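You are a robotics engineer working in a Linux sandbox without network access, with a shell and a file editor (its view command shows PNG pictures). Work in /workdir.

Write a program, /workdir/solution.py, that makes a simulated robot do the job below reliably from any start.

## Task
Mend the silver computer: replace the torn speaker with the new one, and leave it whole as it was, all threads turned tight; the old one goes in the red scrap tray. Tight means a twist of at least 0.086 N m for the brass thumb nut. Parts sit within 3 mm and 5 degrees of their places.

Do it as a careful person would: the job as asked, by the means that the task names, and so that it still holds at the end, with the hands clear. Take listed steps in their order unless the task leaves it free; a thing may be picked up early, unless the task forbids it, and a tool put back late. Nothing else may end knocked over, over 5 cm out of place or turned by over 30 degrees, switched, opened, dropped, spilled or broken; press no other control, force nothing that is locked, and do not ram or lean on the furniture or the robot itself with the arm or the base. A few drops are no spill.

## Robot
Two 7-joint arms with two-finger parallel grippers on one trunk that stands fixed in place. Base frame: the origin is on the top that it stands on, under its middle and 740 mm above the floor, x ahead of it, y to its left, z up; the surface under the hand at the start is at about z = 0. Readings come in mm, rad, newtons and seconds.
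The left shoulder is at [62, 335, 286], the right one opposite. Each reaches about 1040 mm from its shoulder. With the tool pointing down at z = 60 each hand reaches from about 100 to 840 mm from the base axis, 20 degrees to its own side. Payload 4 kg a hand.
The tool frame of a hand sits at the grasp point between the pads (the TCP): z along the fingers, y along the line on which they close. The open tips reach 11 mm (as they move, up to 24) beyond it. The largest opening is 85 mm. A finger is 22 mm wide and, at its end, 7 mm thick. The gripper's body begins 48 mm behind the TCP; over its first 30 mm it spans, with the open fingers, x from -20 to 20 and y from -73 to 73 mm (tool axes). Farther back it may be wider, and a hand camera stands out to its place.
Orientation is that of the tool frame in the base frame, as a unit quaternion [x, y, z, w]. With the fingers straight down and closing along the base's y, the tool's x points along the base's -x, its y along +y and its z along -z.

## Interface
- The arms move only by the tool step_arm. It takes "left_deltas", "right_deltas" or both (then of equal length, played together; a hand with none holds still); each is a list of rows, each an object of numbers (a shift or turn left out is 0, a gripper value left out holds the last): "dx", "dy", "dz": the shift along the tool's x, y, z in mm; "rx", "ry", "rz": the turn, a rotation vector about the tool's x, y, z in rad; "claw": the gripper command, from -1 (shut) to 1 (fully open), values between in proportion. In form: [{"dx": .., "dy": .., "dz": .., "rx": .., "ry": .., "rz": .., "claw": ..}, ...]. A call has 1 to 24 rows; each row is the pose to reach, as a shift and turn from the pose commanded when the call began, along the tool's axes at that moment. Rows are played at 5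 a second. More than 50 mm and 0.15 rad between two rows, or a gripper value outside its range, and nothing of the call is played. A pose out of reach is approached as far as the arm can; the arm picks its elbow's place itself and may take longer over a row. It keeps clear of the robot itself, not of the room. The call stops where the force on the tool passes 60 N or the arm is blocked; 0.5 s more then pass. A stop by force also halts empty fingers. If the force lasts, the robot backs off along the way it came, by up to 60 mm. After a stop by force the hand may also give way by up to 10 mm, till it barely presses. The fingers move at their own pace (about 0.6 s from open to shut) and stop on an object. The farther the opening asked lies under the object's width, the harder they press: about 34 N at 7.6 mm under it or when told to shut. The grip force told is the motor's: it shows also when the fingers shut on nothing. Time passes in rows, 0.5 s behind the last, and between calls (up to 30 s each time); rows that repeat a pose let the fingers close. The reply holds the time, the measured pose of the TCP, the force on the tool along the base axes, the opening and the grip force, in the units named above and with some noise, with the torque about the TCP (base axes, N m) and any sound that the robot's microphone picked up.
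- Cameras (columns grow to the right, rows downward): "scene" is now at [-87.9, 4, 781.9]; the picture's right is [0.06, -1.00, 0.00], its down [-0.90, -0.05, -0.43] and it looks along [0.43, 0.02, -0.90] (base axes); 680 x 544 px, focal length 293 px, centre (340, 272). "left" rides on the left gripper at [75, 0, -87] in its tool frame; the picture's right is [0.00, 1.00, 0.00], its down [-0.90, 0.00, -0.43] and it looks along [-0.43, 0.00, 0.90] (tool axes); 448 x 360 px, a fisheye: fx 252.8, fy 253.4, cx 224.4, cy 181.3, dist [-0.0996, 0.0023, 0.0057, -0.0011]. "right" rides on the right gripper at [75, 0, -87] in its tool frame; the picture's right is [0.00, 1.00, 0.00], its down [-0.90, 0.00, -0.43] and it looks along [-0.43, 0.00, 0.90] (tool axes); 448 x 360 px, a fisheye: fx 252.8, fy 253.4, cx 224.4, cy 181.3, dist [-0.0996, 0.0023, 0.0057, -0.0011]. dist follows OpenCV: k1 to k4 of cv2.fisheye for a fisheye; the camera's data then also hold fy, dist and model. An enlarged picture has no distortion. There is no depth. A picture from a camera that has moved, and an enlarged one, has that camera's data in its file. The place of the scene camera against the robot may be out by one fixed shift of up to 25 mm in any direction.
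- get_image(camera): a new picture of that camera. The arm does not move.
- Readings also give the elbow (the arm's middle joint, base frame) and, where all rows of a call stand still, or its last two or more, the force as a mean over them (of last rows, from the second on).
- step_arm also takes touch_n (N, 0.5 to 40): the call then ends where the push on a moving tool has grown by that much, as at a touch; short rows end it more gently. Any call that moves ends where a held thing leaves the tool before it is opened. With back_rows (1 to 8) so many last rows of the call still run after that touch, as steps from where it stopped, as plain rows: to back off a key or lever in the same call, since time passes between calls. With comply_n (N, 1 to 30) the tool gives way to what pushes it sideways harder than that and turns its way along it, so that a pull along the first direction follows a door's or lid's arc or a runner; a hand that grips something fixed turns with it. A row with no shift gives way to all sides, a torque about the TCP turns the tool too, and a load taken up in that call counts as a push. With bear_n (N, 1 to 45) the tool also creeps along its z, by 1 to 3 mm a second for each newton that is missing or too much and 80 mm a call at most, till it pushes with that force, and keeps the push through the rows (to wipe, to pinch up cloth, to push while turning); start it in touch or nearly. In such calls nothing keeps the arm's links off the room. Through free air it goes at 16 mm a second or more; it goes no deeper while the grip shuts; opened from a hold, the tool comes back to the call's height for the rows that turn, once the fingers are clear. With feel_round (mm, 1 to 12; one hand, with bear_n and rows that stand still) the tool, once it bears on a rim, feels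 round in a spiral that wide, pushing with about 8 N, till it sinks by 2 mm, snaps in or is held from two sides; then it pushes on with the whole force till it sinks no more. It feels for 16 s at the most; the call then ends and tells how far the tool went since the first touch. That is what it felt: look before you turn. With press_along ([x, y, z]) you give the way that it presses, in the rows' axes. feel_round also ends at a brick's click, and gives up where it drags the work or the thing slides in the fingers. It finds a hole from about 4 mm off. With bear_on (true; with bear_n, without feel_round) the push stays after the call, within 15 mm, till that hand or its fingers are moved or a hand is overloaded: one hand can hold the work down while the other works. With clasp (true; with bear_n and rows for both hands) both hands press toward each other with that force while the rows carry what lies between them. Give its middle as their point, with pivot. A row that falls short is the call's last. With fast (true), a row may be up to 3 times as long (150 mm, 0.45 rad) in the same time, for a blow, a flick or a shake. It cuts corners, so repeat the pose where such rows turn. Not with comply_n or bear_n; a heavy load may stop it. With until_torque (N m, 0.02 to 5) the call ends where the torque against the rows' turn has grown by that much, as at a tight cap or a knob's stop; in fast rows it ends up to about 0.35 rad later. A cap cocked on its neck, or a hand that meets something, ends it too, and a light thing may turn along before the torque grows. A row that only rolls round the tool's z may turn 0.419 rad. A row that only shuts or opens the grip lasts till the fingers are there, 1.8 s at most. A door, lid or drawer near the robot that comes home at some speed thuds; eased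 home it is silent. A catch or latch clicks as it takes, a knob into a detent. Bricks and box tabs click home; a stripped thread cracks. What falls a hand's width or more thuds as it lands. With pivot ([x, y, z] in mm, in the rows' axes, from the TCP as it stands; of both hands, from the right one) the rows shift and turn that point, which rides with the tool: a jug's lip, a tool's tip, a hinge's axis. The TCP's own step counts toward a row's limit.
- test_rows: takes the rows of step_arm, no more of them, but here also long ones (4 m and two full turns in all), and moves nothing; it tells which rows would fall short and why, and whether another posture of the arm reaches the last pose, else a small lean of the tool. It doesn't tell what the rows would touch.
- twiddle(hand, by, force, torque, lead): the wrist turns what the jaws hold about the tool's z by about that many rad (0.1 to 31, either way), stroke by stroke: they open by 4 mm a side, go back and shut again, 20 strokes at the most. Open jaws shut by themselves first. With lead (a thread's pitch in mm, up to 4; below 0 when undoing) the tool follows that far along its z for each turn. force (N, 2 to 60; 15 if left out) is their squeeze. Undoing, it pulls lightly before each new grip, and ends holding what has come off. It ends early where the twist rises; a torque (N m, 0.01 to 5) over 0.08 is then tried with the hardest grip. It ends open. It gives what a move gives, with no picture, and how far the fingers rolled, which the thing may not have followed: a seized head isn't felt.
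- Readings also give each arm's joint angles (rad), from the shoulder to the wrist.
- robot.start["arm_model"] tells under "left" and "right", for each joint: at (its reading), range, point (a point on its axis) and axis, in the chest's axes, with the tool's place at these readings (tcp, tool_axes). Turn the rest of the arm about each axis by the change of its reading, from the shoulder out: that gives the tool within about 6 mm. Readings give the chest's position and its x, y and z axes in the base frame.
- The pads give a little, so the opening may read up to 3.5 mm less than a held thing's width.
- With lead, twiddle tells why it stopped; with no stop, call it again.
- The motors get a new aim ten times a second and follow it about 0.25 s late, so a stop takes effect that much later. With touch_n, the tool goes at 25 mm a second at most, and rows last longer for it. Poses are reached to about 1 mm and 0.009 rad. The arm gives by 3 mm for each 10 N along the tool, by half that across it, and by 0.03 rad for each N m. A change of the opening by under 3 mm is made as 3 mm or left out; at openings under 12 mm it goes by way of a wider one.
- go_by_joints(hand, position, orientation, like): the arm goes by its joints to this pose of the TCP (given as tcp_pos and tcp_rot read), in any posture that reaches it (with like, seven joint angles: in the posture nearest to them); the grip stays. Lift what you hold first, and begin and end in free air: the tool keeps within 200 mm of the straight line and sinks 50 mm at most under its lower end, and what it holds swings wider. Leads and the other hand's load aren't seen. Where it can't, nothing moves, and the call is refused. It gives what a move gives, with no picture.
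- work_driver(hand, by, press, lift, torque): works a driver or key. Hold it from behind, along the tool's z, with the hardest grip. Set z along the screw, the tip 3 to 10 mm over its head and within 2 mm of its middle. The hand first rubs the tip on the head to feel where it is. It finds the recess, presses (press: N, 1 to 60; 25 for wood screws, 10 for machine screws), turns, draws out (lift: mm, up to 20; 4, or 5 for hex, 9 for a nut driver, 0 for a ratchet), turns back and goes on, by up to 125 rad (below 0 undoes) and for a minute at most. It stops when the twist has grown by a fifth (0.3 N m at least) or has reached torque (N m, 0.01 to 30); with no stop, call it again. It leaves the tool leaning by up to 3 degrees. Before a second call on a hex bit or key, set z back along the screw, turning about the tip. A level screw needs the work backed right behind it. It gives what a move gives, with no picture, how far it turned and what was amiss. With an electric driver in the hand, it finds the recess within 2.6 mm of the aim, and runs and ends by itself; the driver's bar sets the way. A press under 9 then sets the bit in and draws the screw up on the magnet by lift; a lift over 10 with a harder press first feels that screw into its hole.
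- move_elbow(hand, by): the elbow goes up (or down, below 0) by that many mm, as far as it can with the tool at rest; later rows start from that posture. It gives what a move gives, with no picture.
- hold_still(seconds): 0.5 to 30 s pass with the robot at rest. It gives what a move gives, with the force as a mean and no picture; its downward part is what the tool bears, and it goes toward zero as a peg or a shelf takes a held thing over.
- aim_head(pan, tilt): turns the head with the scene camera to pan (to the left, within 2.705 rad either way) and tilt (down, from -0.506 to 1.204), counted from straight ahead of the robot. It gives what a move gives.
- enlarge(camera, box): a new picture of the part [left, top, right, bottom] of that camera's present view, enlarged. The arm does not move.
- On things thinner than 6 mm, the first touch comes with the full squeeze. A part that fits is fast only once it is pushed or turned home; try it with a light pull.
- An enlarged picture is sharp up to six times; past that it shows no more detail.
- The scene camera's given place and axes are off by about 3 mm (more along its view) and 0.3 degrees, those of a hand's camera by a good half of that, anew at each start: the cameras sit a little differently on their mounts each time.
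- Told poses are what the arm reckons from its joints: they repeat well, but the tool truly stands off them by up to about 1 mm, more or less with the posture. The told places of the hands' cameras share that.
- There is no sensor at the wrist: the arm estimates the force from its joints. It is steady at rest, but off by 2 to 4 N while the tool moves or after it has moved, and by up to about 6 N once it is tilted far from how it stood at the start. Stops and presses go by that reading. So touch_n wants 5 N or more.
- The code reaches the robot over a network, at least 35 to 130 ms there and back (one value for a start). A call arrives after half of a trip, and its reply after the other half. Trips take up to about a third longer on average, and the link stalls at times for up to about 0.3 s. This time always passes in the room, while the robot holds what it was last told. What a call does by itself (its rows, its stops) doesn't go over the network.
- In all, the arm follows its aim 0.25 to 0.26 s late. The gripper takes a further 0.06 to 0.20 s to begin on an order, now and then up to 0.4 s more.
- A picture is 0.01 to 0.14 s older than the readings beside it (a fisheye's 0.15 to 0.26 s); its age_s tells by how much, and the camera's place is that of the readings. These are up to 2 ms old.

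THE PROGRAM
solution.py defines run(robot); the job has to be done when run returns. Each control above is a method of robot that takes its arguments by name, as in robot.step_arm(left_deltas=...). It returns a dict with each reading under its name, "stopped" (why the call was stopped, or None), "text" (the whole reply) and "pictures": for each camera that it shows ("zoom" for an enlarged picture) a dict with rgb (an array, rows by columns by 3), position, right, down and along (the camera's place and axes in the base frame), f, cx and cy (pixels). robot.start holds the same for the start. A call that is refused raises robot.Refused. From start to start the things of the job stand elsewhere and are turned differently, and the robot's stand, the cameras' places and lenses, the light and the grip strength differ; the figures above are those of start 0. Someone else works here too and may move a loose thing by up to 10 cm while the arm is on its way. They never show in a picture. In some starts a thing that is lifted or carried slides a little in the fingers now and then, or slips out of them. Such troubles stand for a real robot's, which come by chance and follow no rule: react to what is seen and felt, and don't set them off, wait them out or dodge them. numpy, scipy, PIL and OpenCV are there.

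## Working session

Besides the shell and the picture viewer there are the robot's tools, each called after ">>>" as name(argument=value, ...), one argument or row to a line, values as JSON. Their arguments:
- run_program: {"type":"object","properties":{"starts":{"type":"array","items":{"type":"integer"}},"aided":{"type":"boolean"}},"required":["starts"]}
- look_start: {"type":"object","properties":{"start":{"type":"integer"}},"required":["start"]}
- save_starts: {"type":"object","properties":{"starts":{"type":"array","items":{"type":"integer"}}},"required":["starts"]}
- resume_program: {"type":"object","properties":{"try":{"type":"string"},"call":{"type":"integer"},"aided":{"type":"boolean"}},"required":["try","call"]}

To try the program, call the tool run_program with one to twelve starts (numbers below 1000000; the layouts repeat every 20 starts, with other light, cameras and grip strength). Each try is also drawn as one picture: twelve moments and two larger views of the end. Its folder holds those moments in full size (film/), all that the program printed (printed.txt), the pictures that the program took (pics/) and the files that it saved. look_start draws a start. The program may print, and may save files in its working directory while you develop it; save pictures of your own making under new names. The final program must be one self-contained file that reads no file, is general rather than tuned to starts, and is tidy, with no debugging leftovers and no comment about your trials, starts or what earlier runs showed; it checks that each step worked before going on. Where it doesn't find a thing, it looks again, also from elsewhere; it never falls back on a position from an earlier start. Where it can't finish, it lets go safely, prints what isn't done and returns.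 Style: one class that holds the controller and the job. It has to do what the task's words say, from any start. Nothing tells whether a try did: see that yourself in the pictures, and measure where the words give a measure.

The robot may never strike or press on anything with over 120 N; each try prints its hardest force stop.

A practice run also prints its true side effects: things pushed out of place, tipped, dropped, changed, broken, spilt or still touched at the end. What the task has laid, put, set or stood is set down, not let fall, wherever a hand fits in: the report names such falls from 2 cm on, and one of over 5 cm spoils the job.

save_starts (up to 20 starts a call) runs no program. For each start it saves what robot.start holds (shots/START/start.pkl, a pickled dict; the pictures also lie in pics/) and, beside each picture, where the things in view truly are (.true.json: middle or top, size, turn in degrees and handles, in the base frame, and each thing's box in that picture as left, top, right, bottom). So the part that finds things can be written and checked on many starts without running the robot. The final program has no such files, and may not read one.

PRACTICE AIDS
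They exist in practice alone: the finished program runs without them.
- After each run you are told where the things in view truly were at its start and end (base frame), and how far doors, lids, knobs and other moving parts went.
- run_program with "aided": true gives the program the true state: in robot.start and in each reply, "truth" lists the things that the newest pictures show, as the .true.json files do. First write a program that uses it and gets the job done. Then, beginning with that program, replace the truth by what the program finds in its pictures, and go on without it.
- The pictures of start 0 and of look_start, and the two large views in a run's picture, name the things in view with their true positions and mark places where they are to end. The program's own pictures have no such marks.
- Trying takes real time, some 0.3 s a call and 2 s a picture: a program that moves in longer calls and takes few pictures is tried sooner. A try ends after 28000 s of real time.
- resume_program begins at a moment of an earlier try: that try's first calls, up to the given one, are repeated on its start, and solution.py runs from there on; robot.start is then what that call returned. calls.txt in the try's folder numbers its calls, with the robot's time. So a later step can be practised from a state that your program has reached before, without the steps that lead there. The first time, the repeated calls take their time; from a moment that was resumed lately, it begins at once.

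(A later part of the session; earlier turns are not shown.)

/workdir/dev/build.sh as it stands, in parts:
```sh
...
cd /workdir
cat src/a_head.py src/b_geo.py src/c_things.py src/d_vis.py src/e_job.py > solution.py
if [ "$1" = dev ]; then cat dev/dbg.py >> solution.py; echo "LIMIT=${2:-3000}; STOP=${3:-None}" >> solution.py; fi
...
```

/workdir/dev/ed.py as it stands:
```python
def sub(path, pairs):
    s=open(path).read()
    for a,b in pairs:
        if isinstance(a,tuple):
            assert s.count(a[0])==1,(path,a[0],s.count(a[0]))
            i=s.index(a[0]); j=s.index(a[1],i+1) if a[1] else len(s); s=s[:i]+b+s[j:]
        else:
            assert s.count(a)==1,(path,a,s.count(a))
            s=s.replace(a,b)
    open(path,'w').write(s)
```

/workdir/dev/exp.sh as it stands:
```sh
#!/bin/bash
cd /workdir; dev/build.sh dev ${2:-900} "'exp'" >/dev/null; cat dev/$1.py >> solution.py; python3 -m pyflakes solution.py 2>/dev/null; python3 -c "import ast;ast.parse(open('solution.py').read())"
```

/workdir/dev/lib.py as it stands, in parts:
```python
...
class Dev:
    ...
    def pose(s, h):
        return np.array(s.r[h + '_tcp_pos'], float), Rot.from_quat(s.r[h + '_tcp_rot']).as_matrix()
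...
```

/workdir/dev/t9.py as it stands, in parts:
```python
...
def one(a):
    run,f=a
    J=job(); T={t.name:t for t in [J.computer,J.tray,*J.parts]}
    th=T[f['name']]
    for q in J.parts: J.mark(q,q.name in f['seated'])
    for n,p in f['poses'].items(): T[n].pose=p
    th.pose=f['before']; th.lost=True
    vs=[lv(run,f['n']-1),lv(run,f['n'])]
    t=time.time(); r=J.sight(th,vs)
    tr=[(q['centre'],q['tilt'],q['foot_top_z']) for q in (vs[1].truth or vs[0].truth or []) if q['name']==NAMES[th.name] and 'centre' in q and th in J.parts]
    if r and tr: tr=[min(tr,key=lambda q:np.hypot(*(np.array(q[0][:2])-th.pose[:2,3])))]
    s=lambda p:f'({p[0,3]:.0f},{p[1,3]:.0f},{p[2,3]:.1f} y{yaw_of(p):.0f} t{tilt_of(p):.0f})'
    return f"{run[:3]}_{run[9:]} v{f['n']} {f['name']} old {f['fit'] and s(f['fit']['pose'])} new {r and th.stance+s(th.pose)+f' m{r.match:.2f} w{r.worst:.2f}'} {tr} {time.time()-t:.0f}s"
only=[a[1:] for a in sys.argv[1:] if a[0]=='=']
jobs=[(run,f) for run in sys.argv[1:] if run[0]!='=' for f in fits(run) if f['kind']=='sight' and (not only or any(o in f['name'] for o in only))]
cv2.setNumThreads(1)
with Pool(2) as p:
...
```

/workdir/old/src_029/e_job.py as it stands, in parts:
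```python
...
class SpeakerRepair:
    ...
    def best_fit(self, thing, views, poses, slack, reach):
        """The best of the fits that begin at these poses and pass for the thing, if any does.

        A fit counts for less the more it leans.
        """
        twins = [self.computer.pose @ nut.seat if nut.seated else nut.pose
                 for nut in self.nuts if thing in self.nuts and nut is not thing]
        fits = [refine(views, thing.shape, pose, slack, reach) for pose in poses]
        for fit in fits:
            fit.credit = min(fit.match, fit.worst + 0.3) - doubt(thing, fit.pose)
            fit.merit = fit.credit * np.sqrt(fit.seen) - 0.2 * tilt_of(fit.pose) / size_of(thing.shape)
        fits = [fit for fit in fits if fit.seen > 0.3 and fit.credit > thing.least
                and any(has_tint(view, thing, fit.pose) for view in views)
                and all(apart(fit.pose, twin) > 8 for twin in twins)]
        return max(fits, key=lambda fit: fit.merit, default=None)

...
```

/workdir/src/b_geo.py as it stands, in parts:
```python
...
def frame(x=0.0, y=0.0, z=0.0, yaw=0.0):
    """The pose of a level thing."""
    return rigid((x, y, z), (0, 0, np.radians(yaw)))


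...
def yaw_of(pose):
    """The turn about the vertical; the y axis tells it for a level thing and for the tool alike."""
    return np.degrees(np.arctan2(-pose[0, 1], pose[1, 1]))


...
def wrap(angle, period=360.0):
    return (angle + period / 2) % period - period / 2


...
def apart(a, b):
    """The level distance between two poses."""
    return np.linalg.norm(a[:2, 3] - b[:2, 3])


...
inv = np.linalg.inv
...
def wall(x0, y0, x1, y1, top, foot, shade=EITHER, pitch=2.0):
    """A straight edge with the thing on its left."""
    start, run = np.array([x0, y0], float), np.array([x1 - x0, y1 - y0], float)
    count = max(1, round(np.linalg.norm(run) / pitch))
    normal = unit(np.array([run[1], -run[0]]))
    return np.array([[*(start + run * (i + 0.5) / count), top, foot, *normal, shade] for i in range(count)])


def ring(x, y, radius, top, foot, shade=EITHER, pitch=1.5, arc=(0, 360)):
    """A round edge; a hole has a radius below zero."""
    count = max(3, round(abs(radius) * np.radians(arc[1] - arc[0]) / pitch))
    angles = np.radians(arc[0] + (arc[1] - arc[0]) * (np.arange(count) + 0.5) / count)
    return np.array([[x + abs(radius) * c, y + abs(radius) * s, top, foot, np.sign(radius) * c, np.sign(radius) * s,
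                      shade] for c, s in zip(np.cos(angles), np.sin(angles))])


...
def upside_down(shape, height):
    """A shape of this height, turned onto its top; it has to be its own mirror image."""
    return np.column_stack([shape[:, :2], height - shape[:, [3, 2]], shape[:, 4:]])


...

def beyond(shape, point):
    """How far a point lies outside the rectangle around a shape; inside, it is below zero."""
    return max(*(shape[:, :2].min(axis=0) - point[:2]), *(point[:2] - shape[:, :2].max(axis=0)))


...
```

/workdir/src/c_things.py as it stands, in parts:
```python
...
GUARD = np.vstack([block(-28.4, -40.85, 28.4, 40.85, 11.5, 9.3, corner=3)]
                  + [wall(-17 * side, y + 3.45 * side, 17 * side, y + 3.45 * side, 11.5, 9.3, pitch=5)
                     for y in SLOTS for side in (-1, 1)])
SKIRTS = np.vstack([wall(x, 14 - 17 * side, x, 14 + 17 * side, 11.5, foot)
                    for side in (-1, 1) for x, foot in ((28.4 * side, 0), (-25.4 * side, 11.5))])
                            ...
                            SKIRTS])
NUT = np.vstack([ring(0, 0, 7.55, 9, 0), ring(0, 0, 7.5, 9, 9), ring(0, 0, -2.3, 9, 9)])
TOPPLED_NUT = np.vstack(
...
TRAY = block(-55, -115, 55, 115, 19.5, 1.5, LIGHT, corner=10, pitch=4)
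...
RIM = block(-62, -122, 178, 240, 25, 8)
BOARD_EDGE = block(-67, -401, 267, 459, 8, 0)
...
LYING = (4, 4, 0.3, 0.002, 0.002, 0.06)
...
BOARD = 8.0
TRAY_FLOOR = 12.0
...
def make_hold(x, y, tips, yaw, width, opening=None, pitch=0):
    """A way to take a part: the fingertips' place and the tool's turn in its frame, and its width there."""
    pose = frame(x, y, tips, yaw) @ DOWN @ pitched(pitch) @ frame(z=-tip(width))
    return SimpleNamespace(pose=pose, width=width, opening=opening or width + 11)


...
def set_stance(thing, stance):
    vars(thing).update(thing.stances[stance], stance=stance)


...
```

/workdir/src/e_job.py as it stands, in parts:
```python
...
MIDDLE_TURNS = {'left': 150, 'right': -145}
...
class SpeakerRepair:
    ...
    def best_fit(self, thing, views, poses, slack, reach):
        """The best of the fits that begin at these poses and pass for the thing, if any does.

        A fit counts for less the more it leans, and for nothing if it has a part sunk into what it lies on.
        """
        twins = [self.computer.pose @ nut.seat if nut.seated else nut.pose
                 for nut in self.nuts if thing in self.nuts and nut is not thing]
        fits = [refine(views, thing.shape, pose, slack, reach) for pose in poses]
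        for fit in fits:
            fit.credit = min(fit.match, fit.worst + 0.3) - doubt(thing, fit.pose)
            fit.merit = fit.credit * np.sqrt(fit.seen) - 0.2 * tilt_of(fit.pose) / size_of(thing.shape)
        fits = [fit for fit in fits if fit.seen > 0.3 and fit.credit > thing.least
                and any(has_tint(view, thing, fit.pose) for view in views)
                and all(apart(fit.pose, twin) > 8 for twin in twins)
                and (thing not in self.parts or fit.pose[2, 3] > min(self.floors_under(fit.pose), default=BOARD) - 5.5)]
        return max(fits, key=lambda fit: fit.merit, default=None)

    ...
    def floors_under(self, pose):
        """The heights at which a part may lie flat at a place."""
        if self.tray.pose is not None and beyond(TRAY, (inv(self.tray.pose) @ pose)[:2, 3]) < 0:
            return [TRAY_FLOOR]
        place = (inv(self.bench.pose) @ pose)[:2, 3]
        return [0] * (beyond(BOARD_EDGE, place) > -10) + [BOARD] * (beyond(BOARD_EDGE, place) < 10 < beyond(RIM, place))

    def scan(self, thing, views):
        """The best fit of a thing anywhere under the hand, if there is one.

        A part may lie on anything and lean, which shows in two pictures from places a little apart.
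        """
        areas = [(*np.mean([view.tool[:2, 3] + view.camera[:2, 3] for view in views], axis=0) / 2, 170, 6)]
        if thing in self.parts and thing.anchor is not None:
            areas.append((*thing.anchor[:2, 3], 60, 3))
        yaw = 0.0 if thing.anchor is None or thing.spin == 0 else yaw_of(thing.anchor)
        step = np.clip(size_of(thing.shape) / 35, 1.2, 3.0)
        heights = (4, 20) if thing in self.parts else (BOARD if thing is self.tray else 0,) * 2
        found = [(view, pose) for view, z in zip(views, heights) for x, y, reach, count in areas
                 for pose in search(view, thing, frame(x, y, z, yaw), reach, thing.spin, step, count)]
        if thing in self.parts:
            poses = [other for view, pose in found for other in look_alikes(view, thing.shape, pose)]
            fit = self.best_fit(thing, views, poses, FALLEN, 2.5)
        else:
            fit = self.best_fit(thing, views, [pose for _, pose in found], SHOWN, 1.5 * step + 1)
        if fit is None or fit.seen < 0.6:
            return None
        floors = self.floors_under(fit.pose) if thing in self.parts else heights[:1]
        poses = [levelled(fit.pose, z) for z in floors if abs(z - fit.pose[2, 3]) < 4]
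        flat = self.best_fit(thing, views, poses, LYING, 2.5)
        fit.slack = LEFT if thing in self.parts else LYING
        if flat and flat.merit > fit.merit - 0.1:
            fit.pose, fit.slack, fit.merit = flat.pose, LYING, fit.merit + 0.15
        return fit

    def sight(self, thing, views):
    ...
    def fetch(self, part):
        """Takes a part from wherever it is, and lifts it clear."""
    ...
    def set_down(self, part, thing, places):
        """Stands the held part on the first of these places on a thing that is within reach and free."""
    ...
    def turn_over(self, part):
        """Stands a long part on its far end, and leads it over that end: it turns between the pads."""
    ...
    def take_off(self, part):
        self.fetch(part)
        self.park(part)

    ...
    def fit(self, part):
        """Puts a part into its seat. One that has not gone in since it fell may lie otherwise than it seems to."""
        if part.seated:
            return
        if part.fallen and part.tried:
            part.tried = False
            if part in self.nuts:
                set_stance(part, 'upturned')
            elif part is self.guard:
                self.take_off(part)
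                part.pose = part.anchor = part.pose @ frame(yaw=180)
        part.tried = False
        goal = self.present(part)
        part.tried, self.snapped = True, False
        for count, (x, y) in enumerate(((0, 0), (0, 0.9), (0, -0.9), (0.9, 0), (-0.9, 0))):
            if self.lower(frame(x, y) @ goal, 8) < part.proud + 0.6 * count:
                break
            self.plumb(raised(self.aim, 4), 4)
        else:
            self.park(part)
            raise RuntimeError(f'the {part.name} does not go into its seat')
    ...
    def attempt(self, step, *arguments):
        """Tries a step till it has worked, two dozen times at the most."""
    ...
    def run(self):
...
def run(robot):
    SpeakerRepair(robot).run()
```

```bash
cd /workdir; python3 - <<'E'
exec(open('dev/ed.py').read())
sub('src/b_geo.py',[('def beyond(shape, point):','def outside(shape, point):')])
sub('src/c_things.py',[(('SKIRTS = np.vstack(','NUT = np.vstack([ring(0, 0, 7.55'),'''SKIRTED = (np.abs(GUARD[:, 0]) > 28) & (np.abs(GUARD[:, 1] - 14) < 17)
UPTURNED_GUARD = np.vstack([upside_down(GUARD[~SKIRTED], 11.5)]
                           + [wall(x * side, 14 - 17 * side, x * side, 14 + 17 * side, 11.5, foot)
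                              for side in (-1, 1) for x, foot in ((28.4, 0), (-25.4, 11.5))])
''')])
sub('src/e_job.py',[
(('''        if self.tray.pose is not None and beyond(''','''    def scan('''),'''        if self.tray.pose is not None and outside(TRAY, (inv(self.tray.pose) @ pose)[:2, 3]) < 0:
            return [TRAY_FLOOR]
        place = (inv(self.bench.pose) @ pose)[:2, 3]
        off_board = outside(BOARD_EDGE, place)
        return [0] * (off_board > -10) + [BOARD] * (off_board < 10 and outside(RIM, place) > 0)

    def sunk(self, thing, pose):
        """Whether a lost part would be below what it lies on at a pose."""
        return thing.lost and thing in self.parts and pose[2, 3] < min(self.floors_under(pose), default=BOARD) - 5.5

'''),
('''        A fit counts for less the more it leans, and for nothing if it has a part sunk into what it lies on.
''','''        A fit counts for less the more it leans.
'''),
('''                and all(apart(fit.pose, twin) > 8 for twin in twins)
                and (thing not in self.parts or fit.pose[2, 3] > min(self.floors_under(fit.pose), default=BOARD) - 5.5)]
''','''                and all(apart(fit.pose, twin) > 8 for twin in twins) and not self.sunk(thing, fit.pose)]
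'''),
('''        if part.fallen and part.tried:
            part.tried = False
            if part in self.nuts:
                set_stance(part, 'upturned')
            elif part is self.guard:
                self.take_off(part)
                part.pose = part.anchor = part.pose @ frame(yaw=180)
        part.tried = False
''','''        suspect, part.tried = part.fallen and part.tried, False
        if suspect and part in self.nuts:
            set_stance(part, 'upturned')
        if suspect and part is self.guard:
            self.take_off(part)
            part.pose = part.anchor = part.pose @ frame(yaw=180)
''')])
sub('dev/t9.py',[("    th.pose=f['before']; th.lost=True\n","    th.pose=f['before']; th.lost=True\n    if J.computer.pose is not None and th is not J.computer: J.bench.pose=J.computer.pose\n    if f['before'] is not None: th.anchor=f['before']\n"),
("cv2.setNumThreads(1)","MAX=[int(a[1:]) for a in sys.argv[1:] if a[0]=='+']\ncv2.setNumThreads(1)\nif MAX: jobs=[j for r in dict.fromkeys(r for r,_ in jobs) for j in [j for j in jobs if j[0]==r][:MAX[0]]]"),
("if run[0]!='=' for f","if run[0] not in '=+' for f")])
E
sed -i "s/return \[0\] \* (off_board > -10) + \[BOARD\] \* (off_board < 10 and outside(RIM, place) > 0)/return [0] * int(off_board > -10) + [BOARD] * int(off_board < 10 and outside(RIM, place) > 0)/" src/e_job.py
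awk 'length>120 {print FILENAME": "$0}' src/*; (time timeout 560 python3 dev/t9.py =guard =bracket +7 027_start81 035_start137 026_start76 022_start27) 2>&1 | cut -c1-200
```

```text
027_81 v17 guard old (265,-3,-0.9 y3 t16) new upright(267,-1,19.2 y0 t30) m0.89 w0.85 [([267.0, -4.0, 25.0], 30, [-1.0, 51.0])] 21s
027_81 v20 guard old (524,-211,-10.0 y-12 t2) new upturned(524,-211,-0.1 y-11 t0) m0.91 w0.85 [([524.0, -211.0, 6.0], 180, [0.0, 12.0])] 41s
027_81 v23 guard old (525,-213,-9.4 y-13 t1) new upturned(525,-213,0.0 y-13 t0) m0.91 w0.87 [([524.0, -213.0, 6.0], 180, [0.0, 12.0])] 36s
027_81 v26 guard old (553,-297,-7.9 y-12 t1) new upturned(553,-298,0.0 y-13 t0) m0.91 w0.86 [([553.0, -298.0, 6.0], 180, [0.0, 12.0])] 26s
027_81 v31 guard old (536,-282,-10.0 y-0 t1) new upturned(535,-281,-0.1 y-0 t0) m0.88 w0.83 [([536.0, -282.0, 6.0], 180, [0.0, 12.0])] 36s
027_81 v36 guard old (535,-281,-10.0 y0 t1) new upturned(535,-281,-0.0 y0 t0) m0.90 w0.85 [([535.0, -282.0, 6.0], 180, [0.0, 12.0])] 40s
027_81 v41 guard old (541,-280,-9.6 y1 t0) new upturned(541,-280,-0.1 y1 t0) m0.90 w0.86 [([541.0, -281.0, 6.0], 180, [0.0, 12.0])] 43s
035_137 v14 guard old (587,-229,0.0 y1 t0) new upright(587,-229,0.0 y1 t0) m0.97 w0.95 [([585.0, -228.0, 6.0], 0, [0.0, 12.0])] 45s
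035_137 v26 bracket old (293,118,25.0 y0 t2) new upright(293,118,25.0 y0 t2) m0.85 w0.82 [([291.0, 118.0, 30.0], 3, [25.0, 36.0])] 39s
035_137 v29 bracket old (465,-177,25.8 y-3 t7) new upright(465,-177,25.8 y-3 t7) m0.71 w0.55 [([457.0, -175.0, 27.0], 11, [12.0, 41.0])] 40s
035_137 v53 bracket old None new toppled(551,-368,-0.1 y-4 t0) m0.84 w0.62 [([550.0, -370.0, 7.0], 95, [0.0, 14.0])] 34s
035_137 v55 bracket old None new toppled(466,-211,16.7 y-180 t4) m0.81 w0.47 [([550.0, -370.0, 7.0], 95, [0.0, 14.0])] 33s
035_137 v57 bracket old None new toppled(548,-359,6.2 y176 t5) m0.75 w0.50 [([550.0, -370.0, 7.0], 95, [0.0, 14.0])] 34s
035_137 v59 bracket old None new toppled(545,-346,14.4 y175 t1) m0.74 w0.61 [([550.0, -370.0, 7.0], 95, [0.0, 14.0])] 28s
026_76 v24 guard old (509,-147,9.6 y0 t18) new upright(509,-147,9.6 y0 t18) m0.81 w0.52 [([511.0, -147.0, 16.0], 21, [0.0, 32.0])] 40s
022_27 v39 bracket old (316,-66,1.7 y15 t17) new toppled(287,15,3.5 y180 t13) m0.76 w0.52 [([307.0, -62.0, 26.0], 15, [7.0, 45.0])] 38s
022_27 v42 bracket old (300,-53,20.9 y30 t13) new upright(300,-53,20.9 y30 t13) m0.67 w0.63 [([300.0, -54.0, 25.0], 15, [7.0, 42.0])] 33s

real	5m17.694s
user	9m56.456s
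sys	0m4.898s
```

```bash
cd /workdir; python3 - <<'E'
exec(open('dev/ed.py').read())
sub('src/e_job.py',[
('''            fit.pose, fit.slack, fit.merit = flat.pose, LYING, fit.merit + 0.15
        return fit
''','''            fit.pose, fit.slack, fit.merit = flat.pose, LYING, fit.merit + 0.15 * (thing.tint is not None)
        return fit if fit.slack is LYING or thing.tint is not None else None
'''),
('''        A part may lie on anything and lean, which shows in two pictures from places a little apart.
''','''        A part may lie on anything and lean, which shows in two pictures from places a little apart.
        Edges without a tint to go by count only where they lie flat.
''')])
E
cat > dev/e20.py <<'E'

def exp(d):
    fails=[0]
    def go(step,*a):
        fails[0]=0
        def counted(*b):
            try: step(*b)
            except (RuntimeError,d.robot.Refused):
                fails[0]+=1
                if fails[0]>4: raise SystemExit
                raise
        counted.__name__=step.__name__
        if not d.attempt(counted,*a): raise SystemExit
    def away(part):
        d.fetch(part); t=180*(abs(wrap(yaw_of(d.tray.pose@part.hold.pose)-MIDDLE_TURNS[d.hand]))>90)
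        d.set_down(part,d.tray,[frame(yaw=t)@frame(0,0,4)])
    def flip(part):
        keep=part.holds; part.holds=[make_hold(0,14,6,-90,56.8,69,-17) if part is d.guard else make_hold(8,0,4.5,-180,12.8,24,-17)]*2; part.missed=[]
        try: d.fetch(part)
        finally: part.holds=keep
        d.turn_over(part); part.fallen=True
    go(d.survey); go(d.seek,d.tray,d.new); go(away,d.new)
    if d.rng.random()<0.5:
        for _ in range(2):
            go(d.take_off,d.guard); go(flip,d.guard); go(d.fit,d.guard)
    else:
        for p in (d.nuts[1],d.nuts[0],d.bracket): go(d.take_off,p)
        go(flip,d.bracket); go(d.fit,d.bracket)
    go(d.clear_hands); print('finished')
E
dev/exp.sh e20 1000
```

```text
(no output)
```

>>> run_program(
  starts=[143,145,148,151,152,154],
  aided=true,
)

```text
start 143: the program ran to its end; ended at 449 s after 193 calls; force stops 0; side effects: none; picture: runs/036_start143/film.png
truly, at the start (base frame, mm): new speaker middle [212.0, -72.0, 14.0], turned -125.0 degrees; speaker bracket middle [251.0, 180.0, 30.0], turned -90.0 degrees; brass thumb nut middle [203.0, 180.0, 33.0], turned -90.0 degrees; brass thumb nut middle [299.0, 180.0, 33.0], turned -90.0 degrees; green speaker guard middle [266.0, 111.0, 23.0], turned -90.0 degrees; white speaker link middle [287.0, 233.0, 30.0], turned -90.0 degrees; torn speaker middle [253.0, 165.0, 20.0], turned -90.0 degrees; red scrap tray top [436.0, -91.0, 12.0], turned -90.0 degrees; speaker leaflet middle [629.0, 231.0, 133.0], turned -90.0 degrees; red scrap tray middle [436.0, -91.0, 18.0], turned -90.0 degrees; silver computer middle [309.0, 239.0, 22.0], turned -90.0 degrees; repair work board middle [351.0, 209.0, 4.0], turned -90.0 degrees; purple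 cloth middle [375.0, 760.0, 14.0], its own corners [[258.0, 811.0, 12.0], [280.0, 701.0, 1.0], [426.0, 662.0, 1.0], [464.0, 871.0, 1.0]], 34% lying open
truly, at the end (base frame, mm): new speaker middle [438.0, -90.0, 18.0], turned -90.0 degrees; speaker bracket middle [252.0, 180.0, 30.0], turned -90.0 degrees; brass thumb nut middle [450.0, -297.0, 5.0], turned -157.0 degrees; brass thumb nut middle [451.0, -251.0, 5.0], turned -158.0 degrees; green speaker guard middle [266.0, 111.0, 23.0], turned -90.0 degrees; white speaker link middle [287.0, 233.0, 30.0], turned -90.0 degrees; torn speaker middle [253.0, 165.0, 20.0], turned -90.0 degrees; red scrap tray top [438.0, -91.0, 12.0], turned -90.0 degrees; red scrap tray middle [438.0, -91.0, 18.0], turned -90.0 degrees; purple cloth middle [375.0, 760.0, 14.0], its own corners [[258.0, 811.0, 12.0], [280.0, 701.0, 1.0], [426.0, 662.0, 1.0], [464.0, 871.0, 1.0]], 34% lying open; silver computer middle [309.0, 239.0, 22.0], turned -90.0 degrees
finished
calls 193 real 621

start 145: the program crashed; ended at 731 s after 233 calls; force stops 0; side effects: none; picture: runs/036_start145/film.png
truly, at the start (base frame, mm): new speaker middle [249.0, -177.0, 14.0], turned -71.0 degrees; speaker bracket middle [251.0, 80.0, 30.0], turned -90.0 degrees; brass thumb nut middle [203.0, 80.0, 33.0], turned -90.0 degrees; brass thumb nut middle [299.0, 80.0, 33.0], turned -90.0 degrees; green speaker guard middle [266.0, 11.0, 23.0], turned -90.0 degrees; white speaker link middle [287.0, 133.0, 30.0], turned -90.0 degrees; torn speaker middle [253.0, 65.0, 20.0], turned -90.0 degrees; red scrap tray top [436.0, -191.0, 12.0], turned -90.0 degrees; red scrap tray middle [436.0, -191.0, 18.0], turned -90.0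 degrees; speaker leaflet middle [623.0, 106.0, 133.0], turned -90.0 degrees; silver computer middle [309.0, 139.0, 22.0], turned -90.0 degrees; repair work board middle [351.0, 109.0, 4.0], turned -90.0 degrees
truly, at the end (base frame, mm): new speaker middle [439.0, -190.0, 18.0], turned -89.0 degrees; speaker bracket middle [330.0, -177.0, 15.0], turned -177.0 degrees; brass thumb nut middle [451.0, -397.0, 5.0], turned -157.0 degrees; brass thumb nut middle [451.0, -352.0, 5.0], turned -157.0 degrees; green speaker guard middle [266.0, 11.0, 23.0], turned -90.0 degrees; white speaker link middle [287.0, 133.0, 30.0], turned -90.0 degrees; torn speaker middle [253.0, 65.0, 20.0], turned -90.0 degrees; red scrap tray top [438.0, -191.0, 12.0], turned -89.0 degrees; red scrap tray middle [438.0, -191.0, 18.0], turned -89.0 degrees; repair work board middle [351.0, 109.0, 4.0], turned -90.0 degrees; silver computer middle [309.0, 139.0, 22.0], turned -90.0 degrees; purple cloth middle [375.0, 660.0, 14.0], its own corners [[257.0, 711.0, 12.0], [280.0, 602.0, 1.0], [426.0, 562.0, 1.0], [464.0, 771.0, 1.0]], 34% lying open; speaker leaflet middle [623.0, 106.0, 133.0], turned -90.0 degrees
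Trouble: the bracket slipped out of the fingers.
Trouble: the bracket is not where it was.
Trouble: the bracket is not where it was.
Trouble: the right hand did not get where it was to go.
Traceback (most recent call last):
  File "solution.py", line 1445, in run
    if STOP=='exp': exp(d)
                    ~~~^^^
  File "solution.py", line 1477, in exp
    go(flip,d.bracket); go(d.fit,d.bracket)
                        ~~^^^^^^^^^^^^^^^^^
  File "solution.py", line 1462, in go
    if not d.attempt(counted,*a): raise SystemExit
           ~~~~~~~~~^^^^^^^^^^^^
  File "solution.py", line 1441, in attempt
    return super().attempt(wrapped,*a)
           ~~~~~~~~~~~~~~~^^^^^^^^^^^^
  File "solution.py", line 1329, in attempt
    step(*arguments)
    ~~~~^^^^^^^^^^^^
  File "solution.py", line 1439, in wrapped
    try: step(*b)
         ~~~~^^^^
  File "solution.py", line 1456, in counted
    try: step(*b)
         ~~~~^^^^
  File "solution.py", line 1286, in fit
    goal = self.present(part)
  File "solution.py", line 1177, in present
    self.fetch(part)
    ~~~~~~~~~~^^^^^^
  File "solution.py", line 1069, in fetch
    goal, misses = self.reach_for(part)
                   ~~~~~~~~~~~~~~^^^^^^
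  File "solution.py", line 1047, in reach_for
    goal = self.hover(part, part.hold.pose, part.hold.opening)
  File "solution.py", line 928, in hover
    view = self.look()
  File "solution.py", line 1399, in look
    s.vn=len(s.views); s.views.append(None); view=super().look()
                                                  ~~~~~~~~~~~~^^
  File "solution.py", line 773, in look
    picture = self.call('get_image', camera=self.hand)['pictures'][self.hand]
              ~~~~~~~~~^^^^^^^^^^^^^^^^^^^^^^^^^^^^^^^
  File "solution.py", line 1377, in call
    if s.n>2500 or time.time()-s.t0>LIMIT: raise SystemError('budget used up')
                                           ^^^^^^^^^^^^^^^^^^^^^^^^^^^^^^^^^^^
SystemError: budget used up

start 148: the program crashed; ended at 738 s after 280 calls; force stops 0; side effects: sr bracket is still touched; picture: runs/036_start148/film.png
truly, at the start (base frame, mm): new speaker middle [240.0, -181.0, 14.0], turned -11.0 degrees; speaker bracket middle [251.0, 130.0, 30.0], turned -90.0 degrees; brass thumb nut middle [203.0, 130.0, 33.0], turned -90.0 degrees; brass thumb nut middle [299.0, 130.0, 33.0], turned -90.0 degrees; green speaker guard middle [266.0, 61.0, 23.0], turned -90.0 degrees; white speaker link middle [287.0, 183.0, 30.0], turned -90.0 degrees; torn speaker middle [253.0, 115.0, 20.0], turned -90.0 degrees; red scrap tray top [436.0, -141.0, 12.0], turned -90.0 degrees; red scrap tray middle [436.0, -141.0, 18.0], turned -90.0 degrees; speaker leaflet middle [617.0, 170.0, 133.0], turned -90.0 degrees; silver computer middle [309.0, 189.0, 22.0], turned -90.0 degrees; repair work board middle [351.0, 159.0, 4.0], turned -90.0 degrees
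truly, at the end (base frame, mm): new speaker middle [435.0, -141.0, 18.0], turned 91.0 degrees; speaker bracket middle [252.0, 131.0, 30.0], turned -90.0 degrees; brass thumb nut middle [451.0, -348.0, 5.0], turned -157.0 degrees; brass thumb nut middle [451.0, -302.0, 5.0], turned -157.0 degrees; green speaker guard middle [266.0, 61.0, 23.0], turned -90.0 degrees; white speaker link middle [287.0, 183.0, 30.0], turned -90.0 degrees; torn speaker middle [253.0, 115.0, 20.0], turned -90.0 degrees; red scrap tray top [434.0, -140.0, 12.0], turned -89.0 degrees; silver computer middle [309.0, 189.0, 21.0], turned -90.0 degrees; repair work board middle [351.0, 159.0, 4.0], turned -90.0 degrees; red scrap tray middle [434.0, -140.0, 18.0], turned -89.0 degrees; speaker leaflet middle [617.0, 170.0, 133.0], turned -90.0 degrees; purple cloth middle [375.0, 710.0, 14.0], its own corners [[258.0, 761.0, 12.0], [280.0, 651.0, 1.0], [426.0, 612.0, 1.0], [464.0, 821.0, 1.0]], 34% lying open
Trouble: the fingers met something on the way to the bracket.
Traceback (most recent call last):
  File "solution.py", line 1445, in run
    if STOP=='exp': exp(d)
                    ~~~^^^
  File "solution.py", line 1477, in exp
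    go(flip,d.bracket); go(d.fit,d.bracket)
                        ~~^^^^^^^^^^^^^^^^^
  File "solution.py", line 1462, in go
    if not d.attempt(counted,*a): raise SystemExit
           ~~~~~~~~~^^^^^^^^^^^^
  File "solution.py", line 1441, in attempt
    return super().attempt(wrapped,*a)
           ~~~~~~~~~~~~~~~^^^^^^^^^^^^
  File "solution.py", line 1329, in attempt
    step(*arguments)
    ~~~~^^^^^^^^^^^^
  File "solution.py", line 1439, in wrapped
    try: step(*b)
         ~~~~^^^^
  File "solution.py", line 1456, in counted
    try: step(*b)
         ~~~~^^^^
  File "solution.py", line 1302, in fit
    self.let_go()
    ~~~~~~~~~~~^^
  File "solution.py", line 1115, in let_go
    self.grip(part.hold.opening)
    ~~~~~~~~~^^^^^^^^^^^^^^^^^^^
  File "solution.py", line 683, in grip
    self.play([{'claw': opening / 42.5 - 1}], self.aim)
    ~~~~~~~~~^^^^^^^^^^^^^^^^^^^^^^^^^^^^^^^^^^^^^^^^^^
  File "solution.py", line 654, in play
    stopped = self.call('step_arm', **{self.hand + '_deltas': rows}, **options)['stopped'] or ''
              ~~~~~~~~~^^^^^^^^^^^^^^^^^^^^^^^^^^^^^^^^^^^^^^^^^^^^^^^^^^^^^^^^
  File "solution.py", line 1377, in call
    if s.n>2500 or time.time()-s.t0>LIMIT: raise SystemError('budget used up')
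                                           ^^^^^^^^^^^^^^^^^^^^^^^^^^^^^^^^^^^
SystemError: budget used up

start 151: the program ran to its end; ended at 528 s after 215 calls; force stops 0; side effects: none; picture: runs/036_start151/film.png
truly, at the start (base frame, mm): new speaker middle [213.0, -89.0, 14.0], turned -85.0 degrees; speaker bracket middle [201.0, 180.0, 30.0], turned -90.0 degrees; brass thumb nut middle [153.0, 180.0, 33.0], turned -90.0 degrees; brass thumb nut middle [249.0, 180.0, 33.0], turned -90.0 degrees; green speaker guard middle [216.0, 111.0, 23.0], turned -90.0 degrees; white speaker link middle [237.0, 233.0, 30.0], turned -90.0 degrees; torn speaker middle [202.0, 165.0, 20.0], turned -90.0 degrees; red scrap tray top [386.0, -91.0, 12.0], turned -90.0 degrees; red scrap tray middle [386.0, -91.0, 18.0], turned -90.0 degrees; speaker leaflet middle [570.0, 225.0, 133.0], turned -90.0 degrees; silver computer middle [259.0, 239.0, 22.0], turned -90.0 degrees; repair work board middle [301.0, 209.0, 4.0], turned -90.0 degrees; purple cloth middle [325.0, 760.0, 14.0], its own corners [[207.0, 811.0, 12.0], [230.0, 702.0, 1.0], [376.0, 662.0, 1.0], [414.0, 871.0, 1.0]], 34% lying open
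truly, at the end (base frame, mm): new speaker middle [387.0, -91.0, 18.0], turned -89.0 degrees; speaker bracket middle [201.0, 180.0, 30.0], turned 89.0 degrees; brass thumb nut middle [400.0, -299.0, 5.0], turned -157.0 degrees; brass thumb nut middle [400.0, -253.0, 5.0], turned -157.0 degrees; green speaker guard middle [216.0, 111.0, 23.0], turned -90.0 degrees; white speaker link middle [237.0, 233.0, 30.0], turned -90.0 degrees; torn speaker middle [203.0, 165.0, 20.0], turned -90.0 degrees; red scrap tray top [387.0, -91.0, 12.0], turned -90.0 degrees; red scrap tray middle [387.0, -91.0, 18.0], turned -90.0 degrees; purple cloth middle [325.0, 760.0, 14.0], its own corners [[207.0, 811.0, 12.0], [230.0, 702.0, 1.0], [376.0, 662.0, 1.0], [414.0, 871.0, 1.0]], 34% lying open; speaker leaflet middle [570.0, 225.0, 133.0], turned -90.0 degrees
finished
calls 215 real 723

start 152: the program ran to its end; ended at 631 s after 256 calls; force stops 0; side effects: none; picture: runs/036_start152/film.png
truly, at the start (base frame, mm): new speaker middle [151.0, -143.0, 14.0], turned 62.0 degrees; speaker bracket middle [201.0, 130.0, 30.0], turned -90.0 degrees; brass thumb nut middle [153.0, 130.0, 33.0], turned -90.0 degrees; brass thumb nut middle [249.0, 130.0, 33.0], turned -90.0 degrees; green speaker guard middle [216.0, 61.0, 23.0], turned -90.0 degrees; white speaker link middle [237.0, 183.0, 30.0], turned -90.0 degrees; torn speaker middle [203.0, 115.0, 20.0], turned -90.0 degrees; red scrap tray top [386.0, -141.0, 12.0], turned -90.0 degrees; speaker leaflet middle [567.0, 170.0, 133.0], turned -90.0 degrees; silver computer middle [259.0, 189.0, 22.0], turned -90.0 degrees; red scrap tray middle [386.0, -141.0, 18.0], turned -90.0 degrees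; repair work board middle [301.0, 159.0, 4.0], turned -90.0 degrees
truly, at the end (base frame, mm): new speaker middle [386.0, -141.0, 18.0], turned 92.0 degrees; speaker bracket middle [201.0, 130.0, 30.0], turned -90.0 degrees; brass thumb nut middle [153.0, 130.0, 33.0], turned -90.0 degrees; brass thumb nut middle [249.0, 130.0, 33.0], turned -90.0 degrees; green speaker guard middle [216.0, 61.0, 23.0], turned -90.0 degrees; white speaker link middle [237.0, 183.0, 30.0], turned -90.0 degrees; torn speaker middle [203.0, 115.0, 20.0], turned -90.0 degrees; red scrap tray top [384.0, -140.0, 12.0], turned -89.0 degrees; red scrap tray middle [384.0, -140.0, 18.0], turned -89.0 degrees; purple cloth middle [325.0, 710.0, 14.0], its own corners [[207.0, 761.0, 12.0], [230.0, 652.0, 1.0], [376.0, 612.0, 1.0], [414.0, 821.0, 1.0]], 34% lying open; speaker leaflet middle [567.0, 170.0, 133.0], turned -90.0 degrees
Trouble: the new speaker is not where it was.
Trouble: the right hand did not get where it was to go.
Trouble: the fingers did not close on the guard.
finished
calls 256 real 837

start 154: the program ran to its end; ended at 643 s after 260 calls; force stops 0; side effects: none; picture: runs/036_start154/film.png
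truly, at the start (base frame, mm): new speaker middle [227.0, -157.0, 14.0], turned -43.0 degrees; speaker bracket middle [251.0, 130.0, 30.0], turned -90.0 degrees; brass thumb nut middle [203.0, 130.0, 33.0], turned -90.0 degrees; brass thumb nut middle [299.0, 130.0, 33.0], turned -90.0 degrees; green speaker guard middle [266.0, 61.0, 23.0], turned -90.0 degrees; white speaker link middle [287.0, 183.0, 30.0], turned -90.0 degrees; torn speaker middle [253.0, 115.0, 20.0], turned -90.0 degrees; red scrap tray top [436.0, -141.0, 12.0], turned -90.0 degrees; speaker leaflet middle [620.0, 180.0, 133.0], turned -91.0 degrees; silver computer middle [309.0, 189.0, 22.0], turned -90.0 degrees; repair work board middle [351.0, 159.0, 4.0], turned -90.0 degrees; red scrap tray middle [436.0, -141.0, 18.0], turned -90.0 degrees
truly, at the end (base frame, mm): new speaker middle [438.0, -141.0, 18.0], turned -89.0 degrees; speaker bracket middle [251.0, 131.0, 30.0], turned -90.0 degrees; brass thumb nut middle [203.0, 131.0, 33.0], turned -90.0 degrees; brass thumb nut middle [299.0, 131.0, 33.0], turned -90.0 degrees; green speaker guard middle [266.0, 62.0, 23.0], turned -90.0 degrees; white speaker link middle [287.0, 184.0, 30.0], turned -90.0 degrees; torn speaker middle [252.0, 115.0, 20.0], turned -90.0 degrees; red scrap tray top [438.0, -141.0, 12.0], turned -90.0 degrees; red scrap tray middle [438.0, -141.0, 18.0], turned -90.0 degrees; purple cloth middle [375.0, 710.0, 14.0], its own corners [[257.0, 761.0, 12.0], [280.0, 652.0, 1.0], [426.0, 612.0, 1.0], [464.0, 821.0, 1.0]], 34% lying open
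Trouble: the fingers did not close on the new speaker.
Trouble: the right hand did not get where it was to go.
Trouble: the right hand was stopped on its way.
Trouble: the right hand did not get where it was to go.
finished
calls 260 real 872
```

```bash
cd /workdir; ls; wc -l src/*; cat dev/ll.sh; cat dev/e20.py; ls runs | tail -30
```

```text
dev
old
pics
runs
shots
solution.py
src
start0
   13 src/a_head.py
  119 src/b_geo.py
  209 src/c_things.py
  226 src/d_vis.py
  795 src/e_job.py
 1362 total
#!/bin/bash
# ll.sh run from to [width]: compact log with grips and lowers
awk -v a=${2:-0} -v b=${3:-9999} '$1>=a && $1<=b' /workdir/runs/$1/log.txt | grep -v "cpu\|enlar\|move_" | awk '/     step_/{ if ($0 ~ /_d(e)?=1 /) { match($0,/ o [0-9.]+/); print $1, "grip", substr($0,RSTART,RLENGTH)} ; next} {print}' | sed 's/TRUE (\([^,]*\),\([^,]*\),[^)]*)/T(\1,\2)/; s/ *\([0-9]*\) *[0-9.]* /\1 /; s/RuntimeError//; s/seen //; s/match //; s/thumb //' | cut -c1-${4:-150}

def exp(d):
    fails=[0]
    def go(step,*a):
        fails[0]=0
        def counted(*b):
            try: step(*b)
            except (RuntimeError,d.robot.Refused):
                fails[0]+=1
                if fails[0]>4: raise SystemExit
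                raise
        counted.__name__=step.__name__
        if not d.attempt(counted,*a): raise SystemExit
    def away(part):
        d.fetch(part); t=180*(abs(wrap(yaw_of(d.tray.pose@part.hold.pose)-MIDDLE_TURNS[d.hand]))>90)
        d.set_down(part,d.tray,[frame(yaw=t)@frame(0,0,4)])
    def flip(part):
        keep=part.holds; part.holds=[make_hold(0,14,6,-90,56.8,69,-17) if part is d.guard else make_hold(8,0,4.5,-180,12.8,24,-17)]*2; part.missed=[]
        try: d.fetch(part)
        finally: part.holds=keep
        d.turn_over(part); part.fallen=True
    go(d.survey); go(d.seek,d.tray,d.new); go(away,d.new)
    if d.rng.random()<0.5:
        for _ in range(2):
            go(d.take_off,d.guard); go(flip,d.guard); go(d.fit,d.guard)
    else:
        for p in (d.nuts[1],d.nuts[0],d.bracket): go(d.take_off,p)
        go(flip,d.bracket); go(d.fit,d.bracket)
    go(d.clear_hands); print('finished')
029_start106
029_start107
029_start109
029_start113
029_start115
029_start116
029_start118
029_start119
030_start100
031_start100
032_start100
033_start100
034_start100
034_start102
035_start123
035_start125
035_start128
035_start130
035_start131
035_start132
035_start134
035_start137
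035_start140
035_start144
036_start143
036_start145
036_start148
036_start151
036_start152
036_start154
```

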